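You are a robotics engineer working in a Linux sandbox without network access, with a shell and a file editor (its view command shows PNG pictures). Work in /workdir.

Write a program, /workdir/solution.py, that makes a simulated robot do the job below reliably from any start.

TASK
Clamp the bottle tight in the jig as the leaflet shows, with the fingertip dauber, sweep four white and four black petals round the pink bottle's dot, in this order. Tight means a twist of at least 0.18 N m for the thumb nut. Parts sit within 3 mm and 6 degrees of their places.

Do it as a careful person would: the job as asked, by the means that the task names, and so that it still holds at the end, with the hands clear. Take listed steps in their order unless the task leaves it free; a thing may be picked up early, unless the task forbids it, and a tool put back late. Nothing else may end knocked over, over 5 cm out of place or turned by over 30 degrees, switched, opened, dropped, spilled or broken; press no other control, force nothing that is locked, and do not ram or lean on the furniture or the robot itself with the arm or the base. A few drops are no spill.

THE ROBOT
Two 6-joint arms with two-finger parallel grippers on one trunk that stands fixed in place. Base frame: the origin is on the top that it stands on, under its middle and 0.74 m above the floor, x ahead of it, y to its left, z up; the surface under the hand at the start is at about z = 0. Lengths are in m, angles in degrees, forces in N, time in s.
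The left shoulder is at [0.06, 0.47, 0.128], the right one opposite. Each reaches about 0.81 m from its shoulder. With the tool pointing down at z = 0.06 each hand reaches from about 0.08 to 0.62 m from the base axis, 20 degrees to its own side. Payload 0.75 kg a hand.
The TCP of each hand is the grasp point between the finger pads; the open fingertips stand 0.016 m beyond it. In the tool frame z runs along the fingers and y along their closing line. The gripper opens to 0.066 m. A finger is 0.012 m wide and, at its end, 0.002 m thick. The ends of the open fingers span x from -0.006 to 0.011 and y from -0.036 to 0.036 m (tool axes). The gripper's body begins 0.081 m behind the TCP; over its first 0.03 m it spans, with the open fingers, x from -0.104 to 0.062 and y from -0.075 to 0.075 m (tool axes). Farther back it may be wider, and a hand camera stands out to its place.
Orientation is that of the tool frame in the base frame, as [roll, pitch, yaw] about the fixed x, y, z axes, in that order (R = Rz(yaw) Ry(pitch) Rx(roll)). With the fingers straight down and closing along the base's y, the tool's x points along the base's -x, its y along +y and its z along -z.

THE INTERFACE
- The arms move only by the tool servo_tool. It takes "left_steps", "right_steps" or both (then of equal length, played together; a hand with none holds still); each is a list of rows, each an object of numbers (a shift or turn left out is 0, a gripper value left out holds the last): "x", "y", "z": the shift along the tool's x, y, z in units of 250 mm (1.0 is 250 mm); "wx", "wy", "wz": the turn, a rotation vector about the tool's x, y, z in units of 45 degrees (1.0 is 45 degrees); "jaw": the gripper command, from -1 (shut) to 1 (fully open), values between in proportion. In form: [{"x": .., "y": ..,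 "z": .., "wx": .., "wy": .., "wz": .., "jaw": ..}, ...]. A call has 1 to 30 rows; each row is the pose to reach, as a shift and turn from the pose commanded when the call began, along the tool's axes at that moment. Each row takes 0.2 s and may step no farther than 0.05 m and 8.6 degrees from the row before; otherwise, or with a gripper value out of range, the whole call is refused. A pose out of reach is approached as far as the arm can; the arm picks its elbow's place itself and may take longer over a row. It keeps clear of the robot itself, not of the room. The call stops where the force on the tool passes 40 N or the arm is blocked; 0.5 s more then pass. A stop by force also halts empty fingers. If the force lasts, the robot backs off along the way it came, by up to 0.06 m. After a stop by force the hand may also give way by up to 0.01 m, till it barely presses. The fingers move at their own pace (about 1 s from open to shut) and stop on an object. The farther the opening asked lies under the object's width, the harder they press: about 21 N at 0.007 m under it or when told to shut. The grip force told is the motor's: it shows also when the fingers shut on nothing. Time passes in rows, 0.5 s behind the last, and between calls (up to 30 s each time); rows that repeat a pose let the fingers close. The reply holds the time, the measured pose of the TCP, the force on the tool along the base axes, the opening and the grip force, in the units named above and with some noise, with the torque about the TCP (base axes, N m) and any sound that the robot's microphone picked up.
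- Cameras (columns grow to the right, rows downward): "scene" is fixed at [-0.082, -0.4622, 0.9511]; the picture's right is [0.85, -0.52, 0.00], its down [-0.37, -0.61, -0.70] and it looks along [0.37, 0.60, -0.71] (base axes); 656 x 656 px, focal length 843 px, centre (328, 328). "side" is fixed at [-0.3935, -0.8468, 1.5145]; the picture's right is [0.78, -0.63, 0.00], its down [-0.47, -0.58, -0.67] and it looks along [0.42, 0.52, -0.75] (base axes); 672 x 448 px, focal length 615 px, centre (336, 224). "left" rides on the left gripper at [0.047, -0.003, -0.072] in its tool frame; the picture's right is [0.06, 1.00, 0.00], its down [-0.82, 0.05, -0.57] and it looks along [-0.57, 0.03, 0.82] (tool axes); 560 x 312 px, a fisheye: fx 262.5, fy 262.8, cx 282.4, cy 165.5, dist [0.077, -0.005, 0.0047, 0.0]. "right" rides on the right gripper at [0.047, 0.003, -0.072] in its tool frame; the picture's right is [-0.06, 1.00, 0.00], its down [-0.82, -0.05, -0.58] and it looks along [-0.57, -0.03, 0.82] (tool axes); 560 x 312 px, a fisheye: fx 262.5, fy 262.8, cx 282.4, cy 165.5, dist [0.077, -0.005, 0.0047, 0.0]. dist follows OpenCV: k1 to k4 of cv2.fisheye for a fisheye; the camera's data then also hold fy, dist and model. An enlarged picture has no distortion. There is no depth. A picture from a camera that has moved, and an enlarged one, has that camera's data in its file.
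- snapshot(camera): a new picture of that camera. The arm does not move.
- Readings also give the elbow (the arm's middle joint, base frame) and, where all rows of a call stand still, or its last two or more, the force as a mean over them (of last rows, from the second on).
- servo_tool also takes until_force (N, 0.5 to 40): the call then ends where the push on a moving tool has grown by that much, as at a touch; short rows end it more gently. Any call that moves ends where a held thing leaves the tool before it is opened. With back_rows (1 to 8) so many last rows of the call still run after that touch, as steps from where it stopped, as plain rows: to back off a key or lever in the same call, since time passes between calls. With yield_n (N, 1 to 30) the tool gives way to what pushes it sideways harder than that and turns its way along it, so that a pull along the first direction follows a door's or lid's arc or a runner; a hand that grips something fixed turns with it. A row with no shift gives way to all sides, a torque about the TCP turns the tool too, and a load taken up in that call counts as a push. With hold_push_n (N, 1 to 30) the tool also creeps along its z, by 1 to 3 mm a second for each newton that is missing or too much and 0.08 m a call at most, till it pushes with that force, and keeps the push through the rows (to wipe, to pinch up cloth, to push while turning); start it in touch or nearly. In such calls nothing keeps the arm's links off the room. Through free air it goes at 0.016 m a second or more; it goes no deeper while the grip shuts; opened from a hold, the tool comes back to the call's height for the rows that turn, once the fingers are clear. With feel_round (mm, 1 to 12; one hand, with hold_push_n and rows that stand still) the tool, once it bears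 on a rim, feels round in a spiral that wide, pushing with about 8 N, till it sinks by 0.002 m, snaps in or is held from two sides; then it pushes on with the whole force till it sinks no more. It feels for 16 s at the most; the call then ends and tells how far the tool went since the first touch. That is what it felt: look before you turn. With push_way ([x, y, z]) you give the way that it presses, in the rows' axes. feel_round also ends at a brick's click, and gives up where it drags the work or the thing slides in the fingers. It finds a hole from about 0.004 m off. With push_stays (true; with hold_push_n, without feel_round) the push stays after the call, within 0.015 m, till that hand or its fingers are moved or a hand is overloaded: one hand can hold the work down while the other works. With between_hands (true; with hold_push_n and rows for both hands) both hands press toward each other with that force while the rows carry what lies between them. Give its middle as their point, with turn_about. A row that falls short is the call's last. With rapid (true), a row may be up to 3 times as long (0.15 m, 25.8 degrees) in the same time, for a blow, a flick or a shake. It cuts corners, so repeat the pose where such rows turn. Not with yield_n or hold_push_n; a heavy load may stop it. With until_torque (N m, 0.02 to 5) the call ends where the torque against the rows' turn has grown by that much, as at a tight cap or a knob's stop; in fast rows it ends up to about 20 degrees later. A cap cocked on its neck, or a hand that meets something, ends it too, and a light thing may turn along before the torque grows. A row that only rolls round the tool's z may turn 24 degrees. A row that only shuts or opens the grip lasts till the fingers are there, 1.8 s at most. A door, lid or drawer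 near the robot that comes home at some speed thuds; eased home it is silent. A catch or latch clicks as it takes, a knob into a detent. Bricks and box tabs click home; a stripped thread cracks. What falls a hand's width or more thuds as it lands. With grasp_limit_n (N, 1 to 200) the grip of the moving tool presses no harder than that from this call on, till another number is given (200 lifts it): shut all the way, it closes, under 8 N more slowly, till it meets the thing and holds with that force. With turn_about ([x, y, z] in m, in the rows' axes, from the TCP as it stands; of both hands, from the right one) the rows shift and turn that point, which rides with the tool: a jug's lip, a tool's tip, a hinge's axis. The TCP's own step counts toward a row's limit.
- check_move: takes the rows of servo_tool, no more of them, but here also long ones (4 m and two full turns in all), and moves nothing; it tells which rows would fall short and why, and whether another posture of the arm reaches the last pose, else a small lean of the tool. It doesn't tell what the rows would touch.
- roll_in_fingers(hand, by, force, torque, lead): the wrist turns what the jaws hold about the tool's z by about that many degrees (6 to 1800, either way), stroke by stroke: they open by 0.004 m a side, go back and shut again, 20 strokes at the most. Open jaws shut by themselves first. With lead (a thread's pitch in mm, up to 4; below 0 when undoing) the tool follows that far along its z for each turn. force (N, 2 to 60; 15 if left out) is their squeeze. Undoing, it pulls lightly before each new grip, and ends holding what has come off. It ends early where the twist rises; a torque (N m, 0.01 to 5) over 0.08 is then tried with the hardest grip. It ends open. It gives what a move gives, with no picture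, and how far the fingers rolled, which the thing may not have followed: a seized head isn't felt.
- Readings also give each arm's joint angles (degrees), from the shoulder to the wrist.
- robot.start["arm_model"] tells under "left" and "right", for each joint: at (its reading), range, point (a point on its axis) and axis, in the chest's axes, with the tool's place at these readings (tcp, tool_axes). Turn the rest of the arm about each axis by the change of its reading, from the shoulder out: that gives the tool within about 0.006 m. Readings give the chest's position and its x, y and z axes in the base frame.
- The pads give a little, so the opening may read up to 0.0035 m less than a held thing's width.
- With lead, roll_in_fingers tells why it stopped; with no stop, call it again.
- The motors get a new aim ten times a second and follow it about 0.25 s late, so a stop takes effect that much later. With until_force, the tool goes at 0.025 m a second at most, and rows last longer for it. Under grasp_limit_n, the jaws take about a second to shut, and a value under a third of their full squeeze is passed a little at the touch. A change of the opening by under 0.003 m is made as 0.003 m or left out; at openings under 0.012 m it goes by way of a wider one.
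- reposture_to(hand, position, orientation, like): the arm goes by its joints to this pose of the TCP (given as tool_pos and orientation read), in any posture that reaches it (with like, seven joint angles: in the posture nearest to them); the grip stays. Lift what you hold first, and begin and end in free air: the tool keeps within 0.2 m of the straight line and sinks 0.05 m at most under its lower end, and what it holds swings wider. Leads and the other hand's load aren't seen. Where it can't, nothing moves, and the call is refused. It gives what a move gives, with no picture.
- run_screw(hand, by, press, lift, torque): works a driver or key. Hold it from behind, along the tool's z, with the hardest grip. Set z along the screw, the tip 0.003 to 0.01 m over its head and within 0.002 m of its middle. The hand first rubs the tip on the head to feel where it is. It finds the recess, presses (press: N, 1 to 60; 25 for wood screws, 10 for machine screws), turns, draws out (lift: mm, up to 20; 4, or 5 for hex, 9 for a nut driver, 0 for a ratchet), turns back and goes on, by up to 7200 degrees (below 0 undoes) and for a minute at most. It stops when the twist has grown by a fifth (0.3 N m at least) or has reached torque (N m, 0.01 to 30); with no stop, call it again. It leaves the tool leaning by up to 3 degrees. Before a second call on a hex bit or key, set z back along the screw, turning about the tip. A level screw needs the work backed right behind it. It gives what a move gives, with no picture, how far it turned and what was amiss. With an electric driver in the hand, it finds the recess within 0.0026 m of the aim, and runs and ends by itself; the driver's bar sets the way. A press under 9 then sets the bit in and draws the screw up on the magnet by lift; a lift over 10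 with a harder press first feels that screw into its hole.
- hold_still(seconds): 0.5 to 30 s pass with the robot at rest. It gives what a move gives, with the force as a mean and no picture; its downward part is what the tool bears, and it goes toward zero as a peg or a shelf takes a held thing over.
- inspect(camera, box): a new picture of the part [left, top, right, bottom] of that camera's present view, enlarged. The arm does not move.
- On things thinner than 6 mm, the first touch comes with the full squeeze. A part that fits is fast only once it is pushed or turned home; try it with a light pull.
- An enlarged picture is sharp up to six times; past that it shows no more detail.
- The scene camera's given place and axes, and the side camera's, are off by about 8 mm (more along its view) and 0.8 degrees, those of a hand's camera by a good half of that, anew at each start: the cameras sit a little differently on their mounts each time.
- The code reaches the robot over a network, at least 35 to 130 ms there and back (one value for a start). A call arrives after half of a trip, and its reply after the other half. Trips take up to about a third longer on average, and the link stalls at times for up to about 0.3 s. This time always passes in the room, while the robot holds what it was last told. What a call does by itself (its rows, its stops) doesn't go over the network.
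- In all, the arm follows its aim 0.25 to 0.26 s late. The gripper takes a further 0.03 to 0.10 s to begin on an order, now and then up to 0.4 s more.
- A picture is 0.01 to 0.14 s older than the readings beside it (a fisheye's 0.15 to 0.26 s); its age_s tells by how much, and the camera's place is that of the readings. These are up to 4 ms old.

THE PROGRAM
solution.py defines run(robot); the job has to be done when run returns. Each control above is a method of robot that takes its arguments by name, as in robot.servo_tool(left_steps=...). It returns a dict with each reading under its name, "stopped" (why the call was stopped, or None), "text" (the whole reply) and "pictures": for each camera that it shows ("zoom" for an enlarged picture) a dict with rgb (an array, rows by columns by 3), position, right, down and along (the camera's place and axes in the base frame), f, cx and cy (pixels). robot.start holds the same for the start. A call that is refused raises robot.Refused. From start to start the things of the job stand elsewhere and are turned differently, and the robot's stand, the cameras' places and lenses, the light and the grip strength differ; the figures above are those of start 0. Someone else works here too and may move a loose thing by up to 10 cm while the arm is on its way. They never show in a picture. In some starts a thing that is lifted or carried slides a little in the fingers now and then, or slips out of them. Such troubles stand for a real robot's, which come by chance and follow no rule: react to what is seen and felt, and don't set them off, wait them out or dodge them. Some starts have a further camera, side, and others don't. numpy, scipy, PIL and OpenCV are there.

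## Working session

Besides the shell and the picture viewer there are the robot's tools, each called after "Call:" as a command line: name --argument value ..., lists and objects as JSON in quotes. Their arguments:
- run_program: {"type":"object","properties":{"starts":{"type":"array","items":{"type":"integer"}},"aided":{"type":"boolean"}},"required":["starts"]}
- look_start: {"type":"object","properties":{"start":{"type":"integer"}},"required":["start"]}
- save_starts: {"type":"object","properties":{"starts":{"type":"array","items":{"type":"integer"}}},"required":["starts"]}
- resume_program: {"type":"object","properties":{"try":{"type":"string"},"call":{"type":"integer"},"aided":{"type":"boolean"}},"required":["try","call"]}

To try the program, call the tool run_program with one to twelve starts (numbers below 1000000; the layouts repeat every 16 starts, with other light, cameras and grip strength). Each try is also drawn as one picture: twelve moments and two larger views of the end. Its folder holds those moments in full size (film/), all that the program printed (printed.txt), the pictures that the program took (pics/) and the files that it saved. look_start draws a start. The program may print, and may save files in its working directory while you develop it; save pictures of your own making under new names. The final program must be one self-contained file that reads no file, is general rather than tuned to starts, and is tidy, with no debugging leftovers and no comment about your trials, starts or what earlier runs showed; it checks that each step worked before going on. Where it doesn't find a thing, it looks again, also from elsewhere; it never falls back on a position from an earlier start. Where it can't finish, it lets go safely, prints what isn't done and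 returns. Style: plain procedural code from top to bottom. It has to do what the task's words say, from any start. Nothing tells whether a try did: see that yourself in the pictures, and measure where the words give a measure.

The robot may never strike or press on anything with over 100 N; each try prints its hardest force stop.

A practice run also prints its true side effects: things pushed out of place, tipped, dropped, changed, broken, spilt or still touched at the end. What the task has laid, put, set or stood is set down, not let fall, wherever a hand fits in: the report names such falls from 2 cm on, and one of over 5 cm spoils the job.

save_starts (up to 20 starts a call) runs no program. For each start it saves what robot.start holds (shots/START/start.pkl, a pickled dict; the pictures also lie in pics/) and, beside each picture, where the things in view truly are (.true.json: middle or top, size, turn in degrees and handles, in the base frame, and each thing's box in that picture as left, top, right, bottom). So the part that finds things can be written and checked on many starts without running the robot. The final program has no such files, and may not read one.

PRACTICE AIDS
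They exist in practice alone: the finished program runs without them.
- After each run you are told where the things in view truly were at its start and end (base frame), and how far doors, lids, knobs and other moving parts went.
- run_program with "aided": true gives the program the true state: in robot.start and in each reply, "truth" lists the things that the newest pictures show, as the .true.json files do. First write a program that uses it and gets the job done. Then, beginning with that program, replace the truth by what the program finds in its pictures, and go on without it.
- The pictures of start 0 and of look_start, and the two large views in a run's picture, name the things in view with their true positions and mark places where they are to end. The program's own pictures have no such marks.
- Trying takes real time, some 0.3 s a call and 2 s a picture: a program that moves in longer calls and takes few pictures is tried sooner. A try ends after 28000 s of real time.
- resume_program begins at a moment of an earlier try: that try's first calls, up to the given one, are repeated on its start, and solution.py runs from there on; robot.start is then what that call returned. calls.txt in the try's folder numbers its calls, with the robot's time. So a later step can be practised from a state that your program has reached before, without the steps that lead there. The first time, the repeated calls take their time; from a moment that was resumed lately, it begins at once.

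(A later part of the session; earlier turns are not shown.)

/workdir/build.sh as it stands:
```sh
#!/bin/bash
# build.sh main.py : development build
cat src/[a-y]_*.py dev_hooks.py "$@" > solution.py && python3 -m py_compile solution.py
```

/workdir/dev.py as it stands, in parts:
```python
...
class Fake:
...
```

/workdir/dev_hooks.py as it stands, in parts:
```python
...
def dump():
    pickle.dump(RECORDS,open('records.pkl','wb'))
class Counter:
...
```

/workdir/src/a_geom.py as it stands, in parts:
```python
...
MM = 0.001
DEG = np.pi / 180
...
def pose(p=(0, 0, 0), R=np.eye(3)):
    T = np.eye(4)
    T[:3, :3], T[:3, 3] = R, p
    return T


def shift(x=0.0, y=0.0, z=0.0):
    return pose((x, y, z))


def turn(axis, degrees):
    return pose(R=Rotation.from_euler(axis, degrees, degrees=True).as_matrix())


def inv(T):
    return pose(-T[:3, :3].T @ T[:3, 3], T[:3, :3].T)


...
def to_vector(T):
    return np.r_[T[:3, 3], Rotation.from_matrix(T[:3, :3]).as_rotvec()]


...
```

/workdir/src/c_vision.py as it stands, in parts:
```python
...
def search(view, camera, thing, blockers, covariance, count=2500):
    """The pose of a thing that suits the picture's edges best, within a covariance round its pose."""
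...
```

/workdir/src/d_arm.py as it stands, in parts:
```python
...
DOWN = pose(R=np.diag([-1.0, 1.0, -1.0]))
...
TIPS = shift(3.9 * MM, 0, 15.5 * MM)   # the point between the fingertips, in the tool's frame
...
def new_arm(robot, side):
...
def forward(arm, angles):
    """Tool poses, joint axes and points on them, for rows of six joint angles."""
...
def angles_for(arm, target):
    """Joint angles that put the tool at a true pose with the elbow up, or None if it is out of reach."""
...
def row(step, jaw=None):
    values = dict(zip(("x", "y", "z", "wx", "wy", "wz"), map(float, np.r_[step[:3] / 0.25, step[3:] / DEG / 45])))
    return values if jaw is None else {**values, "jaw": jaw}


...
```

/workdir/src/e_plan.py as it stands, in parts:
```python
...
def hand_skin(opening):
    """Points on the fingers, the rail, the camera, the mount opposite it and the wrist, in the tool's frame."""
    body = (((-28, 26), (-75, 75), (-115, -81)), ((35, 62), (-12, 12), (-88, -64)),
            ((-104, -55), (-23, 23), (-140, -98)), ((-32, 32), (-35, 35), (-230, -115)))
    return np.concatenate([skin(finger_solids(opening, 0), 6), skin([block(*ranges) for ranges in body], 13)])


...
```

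```bash
cd /workdir; cat src/h_handle.py; cat dev_hooks.py; cat tools/common.py; cat /tmp/x5.py /tmp/x6.py
```

```text
# ---------------------------------------------------------------- taking a part

def kind(name, shape_of_part, width, grips):
    """grips are places (x, z) on the part for the fingertips, which close along its y on this width."""
    return {"name": name, "shape": shape_of_part, "skin": skin(shape_of_part["solids"], 8), "width": width, "grips": grips}


SADDLE = kind("saddle", saddle_shape(), 12, ((24, 25), (32, 33), (-24, 25)))
STOP = kind("end stop", stop_shape(), 12, ((4, 42), (4, 60)))
REST = kind("neck rest", rest_shape(), 20, ((0, 26), (34, 62)))
BOTTLE = kind("bottle", bottle_shape(), 60, ())
BAR = kind("clamp bar", bar_shape(), 20, ((10, 5), (10, 8), (-10, 5), (-10, 8)))
NUT = kind("thumb nut", nut_shape(), 27.5, ((3, 7),))


def grip_pose(x, z, pitch, tips=TIPS):
    """The tool in the frame of a part that it holds; its camera is on the part's +x side."""
    return shift(x * MM, 0, z * MM) @ turn("z", 180) @ turn("y", pitch) @ DOWN @ inv(tips)


def plan_grasp(arm, room, part, place):
    """Chooses how to take a part so that there is room both here and at its place.

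    Returns the part's pose and its place, each turned as chosen, the grip and the roll with which to come in.
    """
    kind_of_part, things = part["kind"], obstacles(arm, room, part)
    yaws = range(0, 360, 30) if kind_of_part is NUT else (0, 180)
    opening = kind_of_part["width"] + 12
    choices = sorted((k * 1.5 + abs(pitch) * 0.2 + abs(roll) * 0.4, k, pitch, roll) for k, pitch, roll in
                     product(range(len(kind_of_part["grips"])), (0, 10, -10, 20, -20), (0, 7, -7, 14, -14, 20, -20)))

    def cost_at(tool, rise):
        way = [angles_for(arm, T) for T in (tool, shift(z=rise) @ tool, tool @ shift(z=-0.04))]
        if any(angles is None for angles in way):
            return np.inf
        room_left = clearance(arm, room, np.array(way), things, opening).min() / MM
        return 3 * max(10 - room_left, 0) + 10 * max(3 - room_left, 0) + abs(way[0][5]) / 100 + max(abs(way[0][5]) - 155, 0) / 2

    best, put_costs = (np.inf,), {}
    for cost, k, pitch, roll in choices:
        if cost > best[0]:
            break
        grip = grip_pose(*kind_of_part["grips"][k], pitch)
        if (k, pitch) not in put_costs:
            put_costs[k, pitch] = min((cost_at(place @ turn("z", yaw) @ grip, 0.03), yaw) for yaw in yaws)
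        for yaw in yaws:
            tool = part["pose"] @ turn("z", yaw) @ grip @ TIPS @ turn("x", roll) @ inv(TIPS)
            best = min(best, (cost + put_costs[k, pitch][0] + cost_at(tool, 0.02), yaw, k, pitch, roll))
    debug("grasp", np.array(best))
    if best[0] > 60:
        raise Failed("there is no room to take the " + kind_of_part["name"])
    _, yaw, k, pitch, roll = best
    return (part["pose"] @ turn("z", yaw), place @ turn("z", put_costs[k, pitch][1]),
            grip_pose(*kind_of_part["grips"][k], pitch), TIPS @ turn("x", roll) @ inv(TIPS))


def take(arm, room, part, place):
    """Takes a part up. Returns its place, turned the way that suits the grip."""
    part["pose"], place, grip, roll = plan_grasp(arm, room, part, place)
    width = part["kind"]["width"]
    over = shift(z=-0.06)
    set_opening(arm, width + 12, 4)
    travel(arm, room, part["pose"] @ grip @ roll @ over)
    sight_part(arm, room, part, snapshot(arm))
    settle(arm, part["pose"] @ grip @ roll @ over, (2, 1.5, 5), 1.0)
    glide(arm, part["pose"] @ grip @ roll @ shift(z=-0.012), 10)
    sight_part(arm, room, part, snapshot(arm), 2, 2)
    ok = settle(arm, part["pose"] @ grip @ roll, (1.5, 1.0, 1.5), 1.0)
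    debug("settled", ok, to_vector(inv(part["pose"] @ grip @ roll) @ hand_pose(arm)) / spread(1, 1))
    arm["grip"] = inv(hand_pose(arm) @ inv(roll)) @ part["pose"]
    set_opening(arm, 0, 3)
    debug("closed", arm["opening"], arm["reply"][arm["side"] + "_grip_force"])
    arm["load"] = part
    sight_load(arm, room, snapshot(arm))
    glide(arm, shift(z=0.03) @ hand_pose(arm), 8)
    sight_load(arm, room, snapshot(arm))
    return place


# ---------------------------------------------------------------- putting a part into the jig

def off_place(arm, place):
    """How far the held part is from a place, in that place's axes."""
    return to_vector(inv(place) @ hand_pose(arm) @ arm["grip"])


def look_at_both(arm, room):
    """Measures the held part and the jig in one picture."""
    view = snapshot(arm)
    if not sight_load(arm, room, view):
        return False
    sight_jig(arm, room, view)
    keep("both", view, hand_pose(arm) @ arm["mount"], [room["jig"]], own_blockers(arm, hand_pose(arm)) + [p for p in room["parts"] if p is not arm["load"]])
    return True


def push_down(arm, force, rows=3, **options):
    down = hand_pose(arm)[2, :3] * -1
    reply = play(arm, [{}] * rows, hold_push_n=force, push_way=down.tolist(), **options)
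    debug("   push:", reply["stopped"], reply["t"], arm["force"])
    return reply


def line_up(arm, room, place, mouth):
    """Brings the held part to just above the mouth of its place, so many millimetres up."""
    travel(arm, room, shift(z=(mouth + 22) * MM) @ place @ inv(arm["grip"]))
    for height, mm, degrees in ((7, (1.0, 1.0, 2.0), 0.7), (2.5, (0.6, 0.6, 1.2), 0.5)):
        look_at_both(arm, room)
        ok = settle(arm, shift(z=(mouth + height) * MM) @ place, mm, degrees, point=arm["grip"])
        debug("lined up", ok, show(off_place(arm, place)))


def draw_back(arm, height):
    """Draws the fingers back along their length until their tips are above a height."""
    for _ in range(4):
        tips = hand_pose(arm) @ TIPS
        if tips[2, 3] < height:
            glide(arm, hand_pose(arm) @ shift(z=(height + 0.008 - tips[2, 3]) / tips[2, 2]), 12)


def let_go(arm, opening):
    """Opens the fingers and draws them back until they are clear of the part."""
    part, arm["load"] = arm["load"], None
    part["pose"] = hand_pose(arm) @ arm["grip"]
    set_opening(arm, opening, 3)
    draw_back(arm, carry(part["pose"], part["kind"]["skin"])[:, 2].max() + 0.02)


def put_in(arm, room, place, mouth):
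    part = arm["load"]
    line_up(arm, room, place, mouth)
    push_down(arm, 6, feel_round=3)
    debug("felt", show(off_place(arm, place)))
    for _ in range(4):
        before = off_place(arm, place)[2]
        push_down(arm, 7, 15 if before > 0.01 else 5)
        if before - off_place(arm, place)[2] < 1.5 * MM:
            break
        debug("pushed", show(off_place(arm, place)))
    look_at_both(arm, room)
    debug("seen", show(off_place(arm, place)))
    let_go(arm, part["kind"]["width"] + 12)
    part["pose"] = place
    sight_part(arm, room, part, snapshot(arm), 2, 2)


# ---------------------------------------------------------------- the bottle

CORNER = shift(8.5 * MM, 0, 15 * MM)   # the fingertips' corner, about which the pinched bottle swivels
NECK_PINCH = -28.0


def laid(jig, tilt):
    """The bottle's pose when it lies on the far saddle with its neck raised by so many degrees."""
    forward_by = 0.6 * max(tilt - 7, 0)
    return (jig["pose"] @ shift(0, (forward_by - 111) * MM, (72 + tilt / 15) * MM) @ turn("z", -90) @ turn("y", tilt)
            @ shift(-111 * MM))


def pinched_at(arm):
    return (inv(arm["grip"]) @ CORNER)[0, 3] / MM


def take_bottle(arm, room, bottle):
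    """The body is wider than the grip: the leaning hand pinches the neck, whose end then bears on the palm."""
    grip = grip_pose(NECK_PINCH, 0, 45, CORNER)
    set_opening(arm, FULL_OPENING, 4)
    travel(arm, room, shift(z=0.08) @ bottle["pose"] @ grip)
    for rise, mm in ((0.03, 6), (0.006, 3)):
        view = snapshot(arm)
        sight_jig(arm, room, view)
        sight_part(arm, room, bottle, view, mm, 3)
        glide(arm, shift(z=rise) @ bottle["pose"] @ grip, 10)
    settle(arm, bottle["pose"] @ grip, (1.5, 1.0, 1.5), 1.0)
    set_opening(arm, 0, 3)
    debug("closed", arm["opening"], where(room, bottle["pose"]))
    arm["load"], arm["grip"] = bottle, inv(grip_pose(NECK_PINCH - 1.5, 0, 60, CORNER))
    glide(arm, shift(z=0.075) @ bottle["pose"] @ shift(0.008) @ grip, 6)
    debug("lifted", arm["opening"])
    glide(arm, shift(z=0.13) @ bottle["pose"] @ shift(0.008) @ grip, 8)
    sight_load(arm, room, snapshot(arm))
    debug("held", arm["opening"], pinched_at(arm), gap(inv(grip_pose(NECK_PINCH - 1.5, 0, 60, CORNER)), arm["grip"]))


def lay_bottle(arm, room):
    """Sets the bottle's base into the far saddle, then lowers its neck while the hand comes upright."""
    jig, bottle = room["jig"], arm["load"]
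    glide(arm, shift(z=0.035) @ laid(jig, 20) @ inv(arm["grip"]), 12)
    look_at_both(arm, room)
    settle(arm, shift(z=0.012) @ laid(jig, 20), (2, 2, 3), 1.0, point=arm["grip"])
    debug("over", show(off_place(arm, laid(jig, 20))), arm["opening"], pinched_at(arm));truth(arm["robot"], "pink")
    pinch, start = pinched_at(arm), hand_pose(arm)
    path = [laid(jig, 20 - 12 * s ** 1.5) @ grip_pose(pinch, 0, 60 - 42 * s, CORNER) for s in np.linspace(0, 1, 20)]
    follow(arm, inv(start) @ np.array([shift(z=0.008) @ path[0], shift(z=0.004) @ path[0]] + path))
    arm["grip"] = inv(grip_pose(pinch, 0, 18, CORNER))
    look_at_both(arm, room)
    debug("low", show(off_place(arm, laid(jig, 8))), arm["opening"], pinched_at(arm));truth(arm["robot"], "pink")
    pinch = pinched_at(arm)
    settle(arm, laid(jig, 7) @ grip_pose(pinch, 0, 17, CORNER) @ CORNER, (1, 1, 1.5), 1.5, point=CORNER)
    truth(arm["robot"], "pink")
    arm["grip"] = inv(grip_pose(pinch, 0, 10, CORNER))
    glide(arm, laid(jig, 0) @ inv(arm["grip"]), 3)
    debug("down", show(off_place(arm, laid(jig, 0))), arm["opening"]);truth(arm["robot"], "pink")
    push_down(arm, 4, 6)
    debug("pushed", show(off_place(arm, laid(jig, 0))), arm["opening"]);truth(arm["robot"], "pink")
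    let_go(arm, 62)
    bottle["pose"] = laid(jig, 0)
    view = snapshot(arm)
    sight_jig(arm, room, view)
    sight_part(arm, room, bottle, view, 3, 1);truth(arm["robot"], "pink")

import pickle
np.set_printoptions(precision=2,suppress=True,linewidth=200)
RECORDS=[];KEPT=[0]
def debug(*a): print(*a,flush=True)
def show(v): return np.r_[v[:3]/MM,v[3:]/DEG]
def gap(A,B): return show(to_vector(inv(A)@B))
def draw(view,camera,things,blockers=(),scale=2,col=(255,0,0)):
    im=cv2.resize(view['rgb'],None,fx=scale,fy=scale,interpolation=cv2.INTER_CUBIC)
    for t in things:
        e=visible_edges(view,camera,t,list(things)+list(blockers))
        if not len(e): continue
        px,n=traces(view,inv(camera)@t['pose'],e)
        o,s=nearest_steps(view,px,n,2,t["shape"].get("tint"))
        for p,oo,ss in zip((px+0.5)*scale-0.5,o,s):
            cv2.circle(im,(int(round(p[0]*16)),int(round(p[1]*16))),12,(0,255,0) if abs(oo)<1.2 and ss>0.055 else col,-1,cv2.LINE_AA,4)
    return im
def keep(name,view,camera,things,blockers=()):
    KEPT[0]+=1
    cv2.imwrite('k%03d_%s.jpg'%(KEPT[0],name),draw(view,camera,things,blockers,2 if view.get('model')=='fisheye' else 1)[...,::-1])
    print('   [k%03d]'%KEPT[0])
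def record(name,arm,view,**more):
    RECORDS.append(dict(name=name,side=arm['side'],view={k:x for k,x in view.items() if k!='image'},tool=hand_pose(arm),mount=arm['mount'],angles=arm['angles'],read=arm['read'],opening=arm['opening'],errors=arm['errors'],**more))
def dump():
    pickle.dump(RECORDS,open('records.pkl','wb'))
class Counter:
    def __init__(s,r): s.r=r; s.n=0; s.start=r.start; s.Refused=r.Refused
    def __getattr__(s,k):
        f=getattr(s.r,k)
        def g(**kw):
            s.n+=1; return f(**kw)
        return g
def save_state(name,robot,**state):
    def strip(o):
        return {k:(None if k in('robot','reply') else v) for k,v in o.items()} if isinstance(o,dict) and 'robot' in o else o
    pickle.dump({k:strip(v) for k,v in state.items()},open('state_%s.pkl'%name,'wb'))
    print('STATE',name,'after call',robot.n,flush=True)
def load_state(path,robot):
    st=pickle.load(open(path,'rb'));kinds={k['name']:k for k in(SADDLE,STOP,REST,BOTTLE,BAR,NUT)}
    for v in st.values():
        if isinstance(v,dict) and 'robot' in v: v['robot']=robot;note(v,robot.hold_still(seconds=0.5))
    for p in st['room']['parts']:
        p['kind']=kinds.get(p['kind']['name'],p['kind']);p['shape']=p['kind']['shape']
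    return st
def refresh(room):
    room['jig']['shape']=jig_shape()
    for f in room['fixtures']+room['walls']: f['shape'].setdefault('tint',None)

NAMES={'bottle saddle':SADDLE,'end stop':STOP,'neck rest':REST,'clamp bar':BAR,'thumb nut':NUT,'pink bottle':BOTTLE}
TRUE_JIG=shift(0.275,0.11)
def truth_room(robot,room):
    F=room['jig']['pose']@inv(TRUE_JIG)
    room['parts']=[]
    for t in robot.start['truth']:
        if t['name'] in NAMES:
            k=NAMES[t['name']]
            T=shift(t['centre'][0],t['centre'][1],t['foot_top_z'][0])@turn('z',t['yaw']+90) if k is not BOTTLE else shift(*t['centre'])@turn('z',-90)
            room['parts'].append({**placed(k['shape'],F@T),'kind':k})
    room['fixtures']=[room['jig'],placed(rack_shape(),F@shift(0.43,0.41))]
    room['walls']=[placed(shape([],[block((-600,900),(622,900),(-10,900)),block((-600,900),(575,900),(250,900)),solid([(x,y,z) for x,z in((530,0),(610,270),(900,0),(900,270)) for y in(-600,340)]),solid([(x,y,z) for x,z in((580,0),(630,270),(900,0),(900,270)) for y in(340,700)])]),F)]
def survey_views(arm,room):
    for bearing,radius,lean in((-2,0.27,25),(-22,0.27,25),(-42,0.27,25),(-62,0.27,25),(-82,0.27,25),(-50,0.42,10),(-28,0.42,10),(-5,0.40,10)):
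        T=pose(arm['foot']+arm['errors'][10:]*MM)@turn('z',bearing)@shift(radius,0,0.25)@turn('y',lean)@DOWN
        travel(arm,room,T); record('survey',arm,snapshot(arm))
def where(room,T): return gap(room['jig']['pose'],T)
def truth(robot,name,camera='side'):
    if 'truth' not in robot.start: return
    p=robot.snapshot(camera=camera if camera in robot.start['pictures'] else 'scene');print('   TRUTH',[(t['centre'],t['yaw'],t['tilt']) for t in p['truth'] if name in t['name']])
def run(robot):
    robot=Counter(robot)
    left=new_arm(robot,'left')
    jig=find_jig(robot)
    room=dict(jig=jig,fixtures=[jig],parts=[],walls=[])
    try:
        calibrate_on_jig(left,room)
        truth_room(robot,room)
        J=jig['pose']
        for k,y,z,mouth in((SADDLE,-105,6,12),(SADDLE,-15,6,12),(STOP,-154,6,12),(STOP,154,6,12),(REST,90,18,105)):
            save_state(k['name'].split()[-1]+str(y),robot,left=left,room=room)
            part=[p for p in room['parts'] if p['kind'] is k and 'done' not in p][0]
            print('=====',k['name'],y)
            place=take(left,room,part,J@shift(0,y*MM,z*MM))
            put_in(left,room,place,mouth);part['done']=1
        save_state('bottle',robot,left=left,room=room)
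    except Failed as e: print('FAILED',e)
    finally: dump()
def run(robot):
    robot=Counter(robot)
    st=load_state('/workdir/runs/011_start0/state_bottle.pkl',robot);left,room=st['left'],st['room'];J=room['jig']['pose'];refresh(room)
    try:
        b=[p for p in room['parts'] if p['kind'] is BOTTLE][0];b['pose']=b['pose']@turn('z',-90)
        glide(left,shift(z=0.04)@hand_pose(left))
        take_bottle(left,room,b);truth(robot,'pink')
        lay_bottle(left,room)
        part=[p for p in room['parts'] if p['kind'] is BAR][0]
        place=take(left,room,part,J@shift(0,.09,.092))
        put_in(left,room,place,31)
        save_state('nut',robot,left=left,room=room)
    except Failed as e: print('FAILED',e)
    finally: dump()
```

View /workdir/start0/pics/000_scene.png

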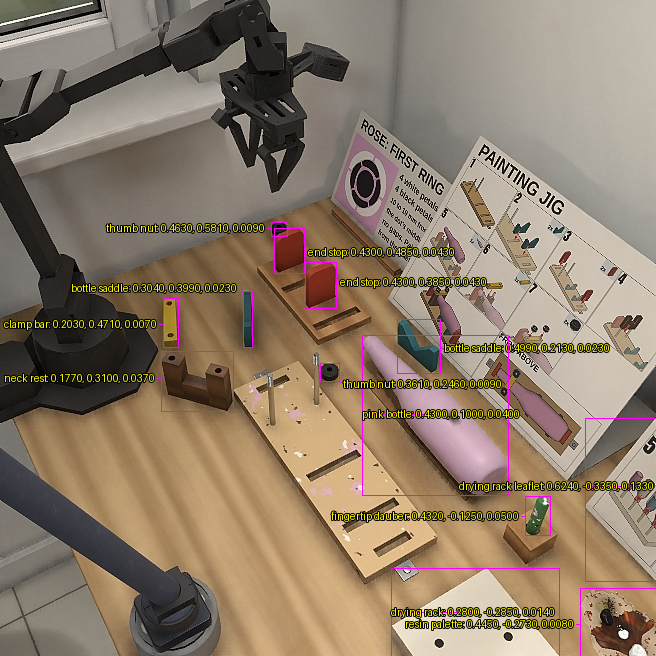

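```bash
cd /workdir; ls shots pics | head -80; cat /tmp/c.py; ls runs/011_start0 runs/017_start0 runs/009_start0| head -100; cat mont.py dev.py
```

```text
pics:

shots:
0
1
10
11
12
13
14
15
2
3
4
5
6
7
8
9
exec(open('/workdir/dev.py').read())
O=pickle.load(open('runs/017_start0/check.pkl','rb'))
arm=new_arm(Fake(0),'left')
rows=[]
for r,yaw,lean,z,bear,q,c,t in O:
    if 'joint 6' in t: continue
    bad='short' in t
    tools,axes,points=forward(arm,q);T=tools[0];sh,el,wr=points[0,[1,2,4]]
    knee=sh+Rotation.from_rotvec(-11.3*DEG*axes[0,1]).apply(el-sh)
    d=np.linalg.norm(np.linspace(T[:3,3],wr,30)[:,None]-np.linspace(sh,knee,40),axis=-1).min()
    rows.append((r,yaw,lean,z,bear,c/MM,bad,d/MM,q,t))
print(len(rows),sum(x[6] for x in rows))
for x in sorted(rows,key=lambda x:x[5]):
    if x[6] or x[5]<8: print('%.3f %4d %3d %.3f b%4d clear %5.1f'%x[:6],'BAD' if x[6] else 'ok ','%.0f'%x[7],x[8].round(0),x[9][27:95] if x[6] else '')
runs/009_start0:
calls.txt
film
film.png
pics
printed.txt
records.pkl
solution.py

runs/011_start0:
calls.txt
film
film.png
k001_part.jpg
k002_part.jpg
k003_load.jpg
k004_load.jpg
k005_load.jpg
k006_both.jpg
k007_load.jpg
k008_both.jpg
k009_load.jpg
k010_both.jpg
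k011_part.jpg
k012_part.jpg
k013_part.jpg
k014_load.jpg
k015_load.jpg
k016_load.jpg
k017_both.jpg
k018_load.jpg
k019_both.jpg
k020_load.jpg
k021_both.jpg
k022_part.jpg
k023_part.jpg
k024_part.jpg
k025_load.jpg
k026_load.jpg
k027_load.jpg
k028_both.jpg
k029_load.jpg
k030_both.jpg
k031_load.jpg
k032_part.jpg
k033_part.jpg
k034_part.jpg
k035_load.jpg
k036_load.jpg
k037_load.jpg
k038_both.jpg
k039_load.jpg
k040_both.jpg
k041_load.jpg
k042_both.jpg
k043_part.jpg
k044_part.jpg
k045_part.jpg
k046_load.jpg
k047_load.jpg
k048_load.jpg
k049_both.jpg
k050_load.jpg
k051_both.jpg
k052_load.jpg
k053_both.jpg
k054_part.jpg
pics
printed.txt
records.pkl
solution.py
state_bottle.pkl
state_rest90.pkl
state_saddle-105.pkl
state_saddle-15.pkl
state_stop-154.pkl
state_stop154.pkl

runs/017_start0:
calls.txt
check.pkl
film
film.png
pics
printed.txt
solution.py
import sys
from PIL import Image
def mont(files,out,cols,scale=1.0):
    ims=[Image.open(f).convert('RGB') for f in files]
    ims=[i.resize((int(i.width*scale),int(i.height*scale)),Image.LANCZOS) for i in ims]
    w=max(i.width for i in ims);h=max(i.height for i in ims)
    rows=(len(ims)+cols-1)//cols
    M=Image.new('RGB',(w*cols,h*rows))
    for k,i in enumerate(ims): M.paste(i,((k%cols)*w,(k//cols)*h))
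    M.save(out)
if __name__=='__main__':
    mont(sys.argv[4:],sys.argv[1],int(sys.argv[2]),float(sys.argv[3]))
import glob
for f in sorted(glob.glob('/workdir/src/[a-y]_*.py')): exec(compile(open(f).read(),f,'exec'))
exec(open('/workdir/dev_hooks.py').read())
from PIL import Image
def readpose(r,h): return pose(r[h+'_tool_pos'],Rotation.from_euler('xyz',r[h+'_orientation'],degrees=True).as_matrix())
def tile(ims,out,cols):
    h=max(i.shape[0] for i in ims);w=max(i.shape[1] for i in ims)
    M=np.zeros((h*((len(ims)+cols-1)//cols),w*cols,3),np.uint8)
    for k,i in enumerate(ims): M[(k//cols)*h:(k//cols)*h+i.shape[0],(k%cols)*w:(k%cols)*w+i.shape[1]]=i
    Image.fromarray(M).save(out)
class Fake:
    def __init__(s,n): s.start=pickle.load(open(f'/workdir/shots/{n}/start.pkl','rb'))
    def snapshot(s,camera): return s.start
```

```bash
cd /workdir; cat > /tmp/c2.py <<'EOF'
exec(open('/workdir/dev.py').read())
O=pickle.load(open('runs/017_start0/check.pkl','rb'))
arm=new_arm(Fake(0),'left')
import collections
print(collections.Counter(t[20:110].split('row')[0] for *_,t in O).most_common(3))
print([t for *_,t in O if 'short' in t][:4])
Q=np.array([q for r,yaw,lean,z,bear,q,c,t in O if 'joint 6' not in t]);bad=np.array(['short' in t for *_,t in O if 'joint 6' not in t])
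tools,axes,points=forward(arm,Q)
sh,el,wr=points[:,1],points[:,2],points[:,4]
knee=sh+Rotation.from_rotvec(-11.3*DEG*axes[:,1]).apply(el-sh)
print(arm['foot'],sh[0])
# candidates: point on tool (x,y,z) vs vertical axis / upper arm
def auc(d):
    o=np.argsort(d);b=bad[o];err=np.cumsum(~b)+(b.sum()-np.cumsum(b));k=err.argmin();return err[k],d[o][k],d[bad].max(),d[~bad].min()
res=[]
for name,(A,B) in dict(upper=(sh,knee),upper2=(sh,el),base=(sh*[1,1,0],sh),base2=(sh*[1,1,0],sh*[1,1,0]+[0,0,.06]),sh=(sh,sh)).items():
    L=np.linspace(A,B,20,axis=1)
    for x in(0,-.03,-.06,-.09):
      for x2 in (0,.03,.06):
        for y in(0,.03,.06,.075):
          for z in(0.015,-.03,-.06,-.09,-.12,-.16):
            P=np.array([[x,0,z],[x2,0,z],[0,y,z],[0,-y,z],[0,0,0.015]])
            H=P@tools[:,:3,:3].transpose(0,2,1)+tools[:,None,:3,3]
            d=np.linalg.norm(H[:,:,None]-L[:,None],axis=-1).min((1,2))
            res.append((auc(d),name,x,x2,y,z))
for r in sorted(res)[:15]: print(r)
EOF
python3 /tmp/c2.py
```

```text
[('h', 177), (' short: ', 83)]
['left hand would fall short: row 6 (row 6: joint 6 at its end (1 is at the shoulder); short by 0.004 m and 20.0 degrees; another posture of the arm reaches the last pose)', "left hand would fall short: row 5, 6 (row 5: the arm would meet the robot's body; short by 0.011 m and 6.0 degrees; no clear posture reaches the last pose from here)", "left hand would fall short: row 5, 6 (row 5: the arm would meet the robot's body; short by 0.01 m and 2.0 degrees; no clear posture reaches the last pose from here)", "left hand would fall short: row 6 (row 6: the arm would meet the robot's body; short by 0.007 m and 4.0 degrees; no clear posture reaches the last pose from here; it does with the tool turned by [-7.0, 13.0, 2.0] degrees about the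 base axes)"]
[0.06 0.47 0.  ] [0.06 0.47 0.13]
((np.int64(15), np.float64(0.13368862288352304), np.float64(0.15542338814961), np.float64(0.12512456486356974)), 'base2', -0.03, 0, 0.06, -0.09)
((np.int64(16), np.float64(0.12799430168700157), np.float64(0.17154079646912415), np.float64(0.09399861742199354)), 'upper2', -0.03, 0, 0.06, -0.09)
((np.int64(16), np.float64(0.13179208399606718), np.float64(0.15542338814961), np.float64(0.12512456486356974)), 'base2', -0.03, 0.03, 0.06, -0.09)
((np.int64(16), np.float64(0.14399152625937195), np.float64(0.1541682572922912), np.float64(0.12512456486356974)), 'base2', 0, 0, 0.03, -0.06)
((np.int64(17), np.float64(0.13060388824312877), np.float64(0.14365281591982743), np.float64(0.1151057044258622)), 'base2', -0.03, 0, 0.06, -0.06)
((np.int64(17), np.float64(0.1311818554892569), np.float64(0.15014613829803744), np.float64(0.10145478432889504)), 'base', -0.03, 0, 0.06, -0.12)
((np.int64(17), np.float64(0.13179208399606718), np.float64(0.15171678393520632), np.float64(0.11481030760856877)), 'base2', -0.03, 0, 0.075, -0.09)
((np.int64(17), np.float64(0.13179208399606718), np.float64(0.15171678393520632), np.float64(0.11481030760856877)), 'base2', -0.03, 0.03, 0.075, -0.09)
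((np.int64(17), np.float64(0.13226526094127392), np.float64(0.15014613829803744), np.float64(0.10145478432889504)), 'base', 0, 0, 0.06, -0.12)
((np.int64(17), np.float64(0.13368862288352304), np.float64(0.15542338814961), np.float64(0.12512456486356974)), 'base2', 0, 0, 0.06, -0.09)
((np.int64(18), np.float64(0.12252197612657183), np.float64(0.14379030359383027), np.float64(0.09399861742199354)), 'base', -0.03, 0, 0.06, -0.09)
((np.int64(18), np.float64(0.12742398737723212), np.float64(0.17278011155275064), np.float64(0.09399861742199354)), 'sh', -0.03, 0, 0.06, -0.09)
((np.int64(18), np.float64(0.12742398737723212), np.float64(0.17278011155275064), np.float64(0.09399861742199354)), 'upper', -0.03, 0, 0.06, -0.09)
((np.int64(18), np.float64(0.13060388824312877), np.float64(0.14365281591982743), np.float64(0.1151057044258622)), 'base2', 0, 0, 0.06, -0.06)
((np.int64(18), np.float64(0.13179208399606718), np.float64(0.15542338814961), np.float64(0.12512456486356974)), 'base2', 0, 0.03, 0.06, -0.09)
```

```bash
cd /workdir; cat >> /tmp/c2.py <<'EOF'
print('----')
H=hand_skin(32)[::2];H=H@tools[:,:3,:3].transpose(0,2,1)+tools[:,None,:3,3]
F={}
def dist(P,L): return np.linalg.norm(P[:,:,None]-L[:,None],axis=-1).min((1,2))
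foot=sh*[1,1,0]
for h in(0.02,0.06,0.1,0.13):
    F['base%g'%h]=dist(H,np.linspace(foot,foot+[0,0,h],8,axis=1))
F['upper']=dist(H,np.linspace(sh,knee,20,axis=1))
F['upperhigh']=dist(H,np.linspace((sh+knee)/2,knee,10,axis=1))
for z in(0.015,0,-.03,-.06,-.09,-.12,-.16,-.19):
    P=np.array([[0,0,z]])@tools[:,:3,:3].transpose(0,2,1)+tools[:,None,:3,3]
    F['ax%g_base'%z]=dist(P,np.linspace(foot,sh,8,axis=1));F['ax%g_up'%z]=dist(P,np.linspace(sh,knee,20,axis=1))
    F['ax%g_sh'%z]=dist(P,sh[:,None]);F['ax%g_foot'%z]=dist(P,foot[:,None]);F['ax%g_mid'%z]=dist(P,(foot+sh)[:,None]/2)
for nm,P in dict(rail=[[0,.075,-.09],[0,-.075,-.09]],mount=[[-.1,0,-.11]],cam=[[.06,0,-.075]]).items():
    P=np.array(P)@tools[:,:3,:3].transpose(0,2,1)+tools[:,None,:3,3]
    F[nm+'_base']=dist(P,np.linspace(foot,sh,8,axis=1));F[nm+'_up']=dist(P,np.linspace(sh,knee,20,axis=1));F[nm+'_sh']=dist(P,sh[:,None])
for j in range(5): F['q%d'%j]=Q[:,j];F['-q%d'%j]=-Q[:,j]
for k,(e) in sorted(((k,auc(d)) for k,d in F.items()),key=lambda x:x[1])[:8]: print(k,e)
# greedy cover with no false positives
left=bad.copy()
for it in range(6):
    best=max(((left&(d<d[~bad].min())).sum(),k,d[~bad].min()) for k,d in F.items())
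    print(best,left.sum());left&=~(F[best[1]]<best[2])
for i in np.flatnonzero(left): print(Q[i].round(0),{k:round(F[k][i]/MM) for k in('base0.06','base0.13','upper','rail_base','mount_base','ax0_base','ax-0.09_base')})
EOF
python3 /tmp/c2.py | sed -n '/----/,$p'
```

```text
----
ax-0.03_mid (np.int64(21), np.float64(0.16004514904360143), np.float64(0.18580208630436426), np.float64(0.13346253362118324))
ax-0.03_foot (np.int64(22), np.float64(0.1771561675739189), np.float64(0.19287610843193922), np.float64(0.14278799942491519))
ax-0.03_base (np.int64(23), np.float64(0.159446689279339), np.float64(0.18547981786790393), np.float64(0.13295840115469112))
ax0_foot (np.int64(23), np.float64(0.16141693611735056), np.float64(0.19210732394959576), np.float64(0.12970284787724054))
base0.02 (np.int64(24), np.float64(0.12278790714443347), np.float64(0.1389440836879126), np.float64(0.10862878177804268))
rail_base (np.int64(25), np.float64(0.1143366573886424), np.float64(0.1978684163804727), np.float64(0.07925990299562038))
base0.06 (np.int64(25), np.float64(0.11489670872448361), np.float64(0.13870178921395482), np.float64(0.08227808269991842))
rail_up (np.int64(25), np.float64(0.1197857432104422), np.float64(0.1978684163804727), np.float64(0.07925990299562038))
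(np.int64(32), 'base0.02', np.float64(0.10862878177804268)) 73
(np.int64(6), 'ax0_up', np.float64(0.14094708242476703)) 41
(np.int64(3), 'rail_up', np.float64(0.07925990299562038)) 35
(np.int64(3), '-q3', np.float64(-0.44576235400380204)) 32
(np.int64(2), 'q3', np.float64(-0.4632598810151718)) 29
(np.int64(2), 'ax-0.12_mid', np.float64(0.16562919794068234)) 27
[ 21. -15. 150.  -0.  55. 140.] {'base0.06': 119, 'base0.13': 97, 'upper': 97, 'rail_base': 139, 'mount_base': 123, 'ax0_base': 159, 'ax-0.09_base': 175}
[ 63. -20. 144.  -0.  76. 119.] {'base0.06': 112, 'base0.13': 97, 'upper': 97, 'rail_base': 120, 'mount_base': 167, 'ax0_base': 132, 'ax-0.09_base': 166}
[ -1. -29. 148.  -0.  71. 170.] {'base0.06': 126, 'base0.13': 76, 'upper': 71, 'rail_base': 160, 'mount_base': 94, 'ax0_base': 134, 'ax-0.09_base': 154}
[ 49. -22. 156.   0.  47. 117.] {'base0.06': 92, 'base0.13': 81, 'upper': 81, 'rail_base': 99, 'mount_base': 144, 'ax0_base': 160, 'ax-0.09_base': 160}
[ 12. -10. 149.  -0.  62.  54.] {'base0.06': 105, 'base0.13': 97, 'upper': 97, 'rail_base': 118, 'mount_base': 242, 'ax0_base': 135, 'ax-0.09_base': 166}
[  70.  -19.  149.    0.   60. -112.] {'base0.06': 114, 'base0.13': 92, 'upper': 93, 'rail_base': 104, 'mount_base': 168, 'ax0_base': 153, 'ax-0.09_base': 169}
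[-19. -28. 148.  -0.  70.  72.] {'base0.06': 112, 'base0.13': 86, 'upper': 87, 'rail_base': 99, 'mount_base': 216, 'ax0_base': 138, 'ax-0.09_base': 157}
[ -1. -24. 153.  -0.  61. 156.] {'base0.06': 108, 'base0.13': 57, 'upper': 58, 'rail_base': 135, 'mount_base': 82, 'ax0_base': 132, 'ax-0.09_base': 147}
[  9. -11. 145.  -0.  66.  89.] {'base0.06': 124, 'base0.13': 106, 'upper': 107, 'rail_base': 111, 'mount_base': 214, 'ax0_base': 149, 'ax-0.09_base': 179}
[ 44.  -5. 142.   0.  72. -53.] {'base0.06': 113, 'base0.13': 113, 'upper': 118, 'rail_base': 141, 'mount_base': 259, 'ax0_base': 138, 'ax-0.09_base': 183}
[  -2.  -11.  145.    0.   67. -123.] {'base0.06': 123, 'base0.13': 112, 'upper': 113, 'rail_base': 129, 'mount_base': 163, 'ax0_base': 149, 'ax-0.09_base': 180}
[ 39. -10. 139.   0.  81. -63.] {'base0.06': 113, 'base0.13': 113, 'upper': 116, 'rail_base': 141, 'mount_base': 250, 'ax0_base': 138, 'ax-0.09_base': 184}
[ 42. -29. 148.   0.  70. -90.] {'base0.06': 111, 'base0.13': 87, 'upper': 88, 'rail_base': 90, 'mount_base': 192, 'ax0_base': 134, 'ax-0.09_base': 154}
[ 58. -34. 159.   0.  45. 125.] {'base0.06': 87, 'base0.13': 70, 'upper': 70, 'rail_base': 95, 'mount_base': 118, 'ax0_base': 160, 'ax-0.09_base': 145}
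[ -10.  -34.  151.   -0.   63. -123.] {'base0.06': 115, 'base0.13': 84, 'upper': 85, 'rail_base': 103, 'mount_base': 139, 'ax0_base': 150, 'ax-0.09_base': 155}
[ 66. -27. 154.   0.  53.  84.] {'base0.06': 101, 'base0.13': 80, 'upper': 80, 'rail_base': 82, 'mount_base': 196, 'ax0_base': 156, 'ax-0.09_base': 156}
[ 48.  -5. 142.  -0.  72.  56.] {'base0.06': 114, 'base0.13': 115, 'upper': 117, 'rail_base': 137, 'mount_base': 256, 'ax0_base': 138, 'ax-0.09_base': 183}
[ -8. -23. 156.   0.  47. 132.] {'base0.06': 99, 'base0.13': 89, 'upper': 88, 'rail_base': 114, 'mount_base': 118, 'ax0_base': 158, 'ax-0.09_base': 158}
[  45.   -3.  140.    0.   73. -171.] {'base0.06': 139, 'base0.13': 116, 'upper': 109, 'rail_base': 198, 'mount_base': 132, 'ax0_base': 149, 'ax-0.09_base': 194}
[ -1. -11. 139.   0.  81. -92.] {'base0.06': 114, 'base0.13': 114, 'upper': 119, 'rail_base': 132, 'mount_base': 219, 'ax0_base': 137, 'ax-0.09_base': 183}
[ 11. -23. 156.   0.  47. 112.] {'base0.06': 89, 'base0.13': 77, 'upper': 77, 'rail_base': 92, 'mount_base': 152, 'ax0_base': 157, 'ax-0.09_base': 157}
[ 36. -13. 147.   0.  66. -73.] {'base0.06': 111, 'base0.13': 91, 'upper': 92, 'rail_base': 106, 'mount_base': 225, 'ax0_base': 137, 'ax-0.09_base': 168}
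[  5.   0. 140.  -0.  69. 159.] {'base0.06': 138, 'base0.13': 114, 'upper': 110, 'rail_base': 186, 'mount_base': 136, 'ax0_base': 151, 'ax-0.09_base': 196}
[  0. -20. 154.  -0.  46. -58.] {'base0.06': 103, 'base0.13': 94, 'upper': 93, 'rail_base': 113, 'mount_base': 238, 'ax0_base': 169, 'ax-0.09_base': 169}
[ 36.  -8. 146.  -0.  62. 133.] {'base0.06': 119, 'base0.13': 111, 'upper': 111, 'rail_base': 137, 'mount_base': 145, 'ax0_base': 149, 'ax-0.09_base': 180}
```

```bash
cd /workdir; cat > /tmp/l.py <<'EOF'
import json,glob,numpy as np
for n in range(16):
    T={}
    for f in glob.glob(f'shots/{n}/pics/*.true.json'):
        d=json.load(open(f))
        for t in (d if isinstance(d,list) else d.get('things',d.get('truth'))):
            T[(t['name'],tuple(t['centre']))]=t
    out=[]
    for (nm,c),t in sorted(T.items()):
        if nm in('bottle saddle','end stop','neck rest','clamp bar','thumb nut'):
            r=np.hypot(c[0]-.06,c[1]-.47);b=np.degrees(np.arctan2(c[1]-.47,c[0]-.06))
            rel=(t['yaw']+90-b+90)%180-90
            out.append('%s(%d,%d,%d)%s'%(nm.split()[-1][:3],c[0]*1000,c[1]*1000,(t['yaw']+180)%180-90,'**r%d/%d'%(r*1000,rel) if r<.2 else ''))
    print(n,' '.join(out))
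print(t)
EOF
python3 /tmp/l.py
```

```text
0 sad(304,399,62) sad(499,213,-84) bar(203,471,68)**r143/67 sto(430,385,0) sto(430,485,0) res(177,310,-50)**r198/3 nut(361,246,32) nut(463,581,76)
1 sad(310,461,52) sad(369,304,-22) bar(126,354,26)**r133/86 sto(430,385,0) sto(430,485,0) res(462,560,20) nut(326,555,33) nut(347,161,70)
2 sad(284,468,39) sad(357,154,67) bar(388,556,66) sto(430,385,0) sto(430,485,0) res(202,376,-12)**r170/21 nut(318,530,72) nut(339,364,-13)
3 sad(354,310,-74) sad(395,562,26) bar(291,521,-4) sto(430,385,0) sto(430,485,0) res(314,436,61) nut(157,269,9) nut(168,352,56)**r159/-76
4 sad(300,547,-5) sad(339,398,1) bar(213,516,63)**r159/46 sto(430,385,0) sto(430,485,0) res(199,275,57) nut(153,356,5)**r147/55 nut(337,442,15)
5 sad(105,258,-75) sad(440,570,-36) bar(232,460,7)**r172/10 sto(430,385,0) sto(430,485,0) res(283,346,-19) nut(234,580,-6) nut(358,274,71)
6 sad(305,396,75) sad(435,574,10) bar(325,564,8) sto(430,385,0) sto(430,485,0) res(223,450,55)**r164/61 nut(109,269,-45) nut(295,502,66)
7 sad(219,518,-84)**r166/79 sad(320,441,-32) bar(502,534,-88) sto(430,385,0) sto(430,485,0) res(122,347,43)**r137/-73 nut(167,181,-25) nut(220,357,-15)**r195/20
8 sad(156,187,-4) sad(477,555,-16) bar(290,554,37) sto(430,385,0) sto(430,485,0) res(292,385,4) nut(78,330,-79)**r141/3 nut(351,58,-27)
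9 sad(424,276,7) sad(430,335,0) bar(242,548,-3)**r198/-26 sto(430,385,0) sto(430,485,0) res(331,392,-45) nut(142,250,-83) nut(314,491,-47)
10 sad(146,332,88)**r162/-33 sad(312,414,-69) bar(455,570,-41) sto(430,385,0) sto(430,485,0) res(370,556,72) nut(243,563,-24) nut(300,337,-42)
11 sad(276,453,58) sad(509,554,-36) bar(80,225,75) sto(430,385,0) sto(430,485,0) res(330,314,-65) nut(212,525,79)**r161/59 nut(418,275,-14)
12 sad(259,381,73) sad(423,564,-26) bar(316,535,-4) sto(430,385,0) sto(430,485,0) res(351,299,-22) nut(258,476,53)**r198/51 nut(354,102,47)
13 sad(110,187,75) sad(357,260,86) bar(270,537,-59) sto(430,385,0) sto(430,485,0) res(228,434,-13)**r171/0 nut(453,289,-23) nut(494,538,-84)
14 sad(321,336,-32) sad(374,563,85) bar(147,301,4)**r190/66 sto(430,385,0) sto(430,485,0) res(329,439,27) nut(235,531,-4)**r185/-23 nut(426,565,78)
15 sad(345,256,78) sad(457,280,-12) bar(282,515,15) sto(430,385,0) sto(430,485,0) res(331,415,-69) nut(142,289,15)**r198/80 nut(246,407,69)**r196/87
{'name': 'thumb nut', 'centre': [0.246, 0.407, 0.009], 'size': [0.028, 0.028, 0.017], 'yaw': 159.0, 'tilt': 0, 'foot_top_z': [0.0, 0.017], 'box': [346, 2, 368, 24]}
```

```bash
cd /workdir; cat > /tmp/x7.py <<'EOF'
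import re
def run(robot):
    arm=new_arm(robot,'left');rng=np.random.default_rng(1);O=[]
    while len(O)<700:
        bear=rng.uniform(-90,25);yaw=rng.uniform(-165,165);lean=rng.uniform(0,50);side=rng.uniform(-35,35)*(rng.random()<.5);z=rng.choice([.004,.004,.03,.07])
        P=[pose(arm['foot'])@turn('z',bear)@shift(r,0,z)@turn('y',lean)@turn('x',side)@turn('z',yaw)@DOWN@inv(TIPS) for r in np.arange(.21,.085,-.005)[:25]]
        q=angles_for(arm,P[0])
        if q is None or abs(q[5])>165: continue
        way=list(forward(arm,np.linspace(arm['angles'],q,6)[1:])[0])+P
        t=robot.check_move(left_steps=[row(to_vector(inv(arm['read'])@T)) for T in way])['text']
        m=re.search(r'\(row (\d+): ([^;]*);',t)
        O.append((bear,yaw,lean,side,z,P,int(m[1])-6 if m else 25,m[2] if m else ''))
    pickle.dump(O,open('check.pkl','wb'))
EOF
./build.sh tools/common.py /tmp/x7.py
```

```text
(no output)
```

Call:
run_program --starts '[0]' --aided true

```text
start 0: the program ran to its end; ended at 62 s after 700 calls; force stops 0; side effects: none; picture: runs/018_start0/film.png
truly, at the start (base frame, m): bottle saddle middle [0.499, 0.213, 0.023], turned 6.0 degrees; end stop middle [0.43, 0.485, 0.043], turned -90.0 degrees; bottle saddle middle [0.304, 0.399, 0.023], turned 152.0 degrees; end stop middle [0.43, 0.385, 0.043], turned -90.0 degrees; neck rest middle [0.177, 0.31, 0.037], turned -140.0 degrees; clamp bar middle [0.203, 0.471, 0.007], turned 158.0 degrees; pink bottle middle [0.43, 0.1, 0.04], turned 0.0 degrees; thumb nut middle [0.361, 0.246, 0.009], turned -58.0 degrees; thumb nut middle [0.463, 0.581, 0.009], turned -14.0 degrees; fingertip dauber middle [0.432, -0.125, 0.05], turned -90.0 degrees; drying rack middle [0.28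, -0.285, 0.014], turned -90.0 degrees; resin palette middle [0.445, -0.273, 0.008], turned 82.0 degrees; drying rack leaflet middle [0.624, -0.335, 0.133], turned -90.0 degrees
truly, at the end (base frame, m): bottle saddle middle [0.499, 0.213, 0.023], turned 6.0 degrees; end stop middle [0.43, 0.485, 0.043], turned -90.0 degrees; bottle saddle middle [0.304, 0.399, 0.023], turned 152.0 degrees; end stop middle [0.43, 0.385, 0.043], turned -90.0 degrees; neck rest middle [0.177, 0.31, 0.037], turned -140.0 degrees; clamp bar middle [0.203, 0.471, 0.007], turned 158.0 degrees; pink bottle middle [0.43, 0.1, 0.04], turned 0.0 degrees; thumb nut middle [0.361, 0.246, 0.009], turned -58.0 degrees; thumb nut middle [0.463, 0.581, 0.009], turned -14.0 degrees; fingertip dauber middle [0.432, -0.125, 0.05], turned -90.0 degrees; drying rack middle [0.28, -0.285, 0.014], turned -90.0 degrees; resin palette middle [0.445, -0.273, 0.008], turned 82.0 degrees; drying rack leaflet middle [0.624, -0.335, 0.133], turned -90.0 degrees
```

```bash
cd /workdir; cat > /tmp/c3.py <<'EOF'
exec(open('/workdir/dev.py').read())
import collections
O=pickle.load(open('runs/018_start0/check.pkl','rb'))
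arm=new_arm(Fake(0),'left')
print(collections.Counter((o[7],o[6]<=0,o[6]==25) for o in O))
# boundary radius table for z=4mm
for lo,hi in((0,10),(10,20),(20,30),(30,40),(40,50)):
    print('lean',lo,hi)
    for a,b in((0,30),(30,60),(60,120),(120,150),(150,170)):
        r=[210-5*o[6] for o in O if lo<=o[2]<hi and a<=abs(o[1])<b and o[4]<.01 and 'body' in o[7] and o[6]>=0]
        print('   yaw',a,b,sorted(r))
B=[(o,o[5][o[6]]) for o in O if 'body' in o[7] and 0<o[6]<25]
pickle.dump(B,open('/tmp/B.pkl','wb'))
EOF
python3 /tmp/c3.py
```

```text
Counter({("the arm would meet the robot's body", False, False): 643, ('joint 6 at its end (1 is at the shoulder)', True, False): 45, ('', False, True): 12})
lean 0 10
   yaw 0 30 [120, 120, 120, 125, 125, 125, 125, 125, 125, 130, 130, 130, 140, 140, 140, 145, 145, 145, 150]
   yaw 30 60 [140, 145, 150, 150, 150, 155, 160, 160, 170]
   yaw 60 120 [145, 150, 155, 155, 155, 155, 155, 155, 160, 165, 165, 165, 165, 175, 175, 175]
   yaw 120 150 [150, 155, 155, 160, 160, 165, 165, 170, 170, 170]
   yaw 150 170 [140, 145, 155]
lean 10 20
   yaw 0 30 [105, 110, 115, 120, 120, 125, 125, 130, 130]
   yaw 30 60 [125, 130, 130, 130, 135, 135, 140, 140, 140, 140, 145, 145, 145, 145, 155, 155]
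   yaw 60 120 [140, 140, 145, 145, 145, 145, 145, 145, 145, 145, 145, 145, 145, 150, 150, 150, 150, 150, 150, 150, 155, 155, 155, 155, 160]
   yaw 120 150 [130, 140, 140, 145, 145, 145, 145, 150, 150, 150, 155, 155, 160]
   yaw 150 170 [125, 125]
lean 20 30
   yaw 0 30 [95, 95, 95, 100, 105, 105, 105, 105, 110, 110, 110, 110, 115, 115, 115, 115, 115, 120]
   yaw 30 60 [115, 125, 125, 125, 125, 130, 130, 130, 130, 135, 135, 135, 140, 145, 145]
   yaw 60 120 [130, 135, 135, 135, 135, 135, 135, 135, 140, 140, 140, 140, 140, 140, 140, 140, 140, 145, 145, 145]
   yaw 120 150 [115, 120, 125, 135, 135, 135, 140, 145, 145, 145]
   yaw 150 170 [100, 110, 110, 115, 120, 120, 130]
lean 30 40
   yaw 0 30 [90, 90, 95, 95, 95, 95, 100, 100, 100, 100, 100, 110, 110, 115, 115]
   yaw 30 60 [110, 115, 120, 120, 120, 120, 120, 120, 120, 120, 125, 125, 125, 125, 130, 130, 130, 130]
   yaw 60 120 [125, 125, 125, 130, 130, 130, 135, 135, 135, 135, 135, 135, 135, 135, 135, 135, 135, 135, 135, 135, 135, 135, 140]
   yaw 120 150 [115, 115, 115, 120, 125, 135, 135]
   yaw 150 170 [105, 110, 115]
lean 40 50
   yaw 0 30 [90, 90, 90, 95, 95, 100, 100, 105, 105, 105, 110, 115]
   yaw 30 60 [105, 105, 110, 110, 115, 120, 120, 120, 125, 125, 130, 130]
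   yaw 60 120 [115, 115, 120, 125, 125, 125, 125, 125, 125, 125, 125, 125, 125, 125, 125, 130, 130, 130, 130, 130, 130, 135, 135, 135, 135, 135]
   yaw 120 150 [110, 110, 115, 115, 115, 115, 115, 120, 120, 120, 120, 120, 125, 125, 125]
   yaw 150 170 [100, 105, 110, 110, 110]
```

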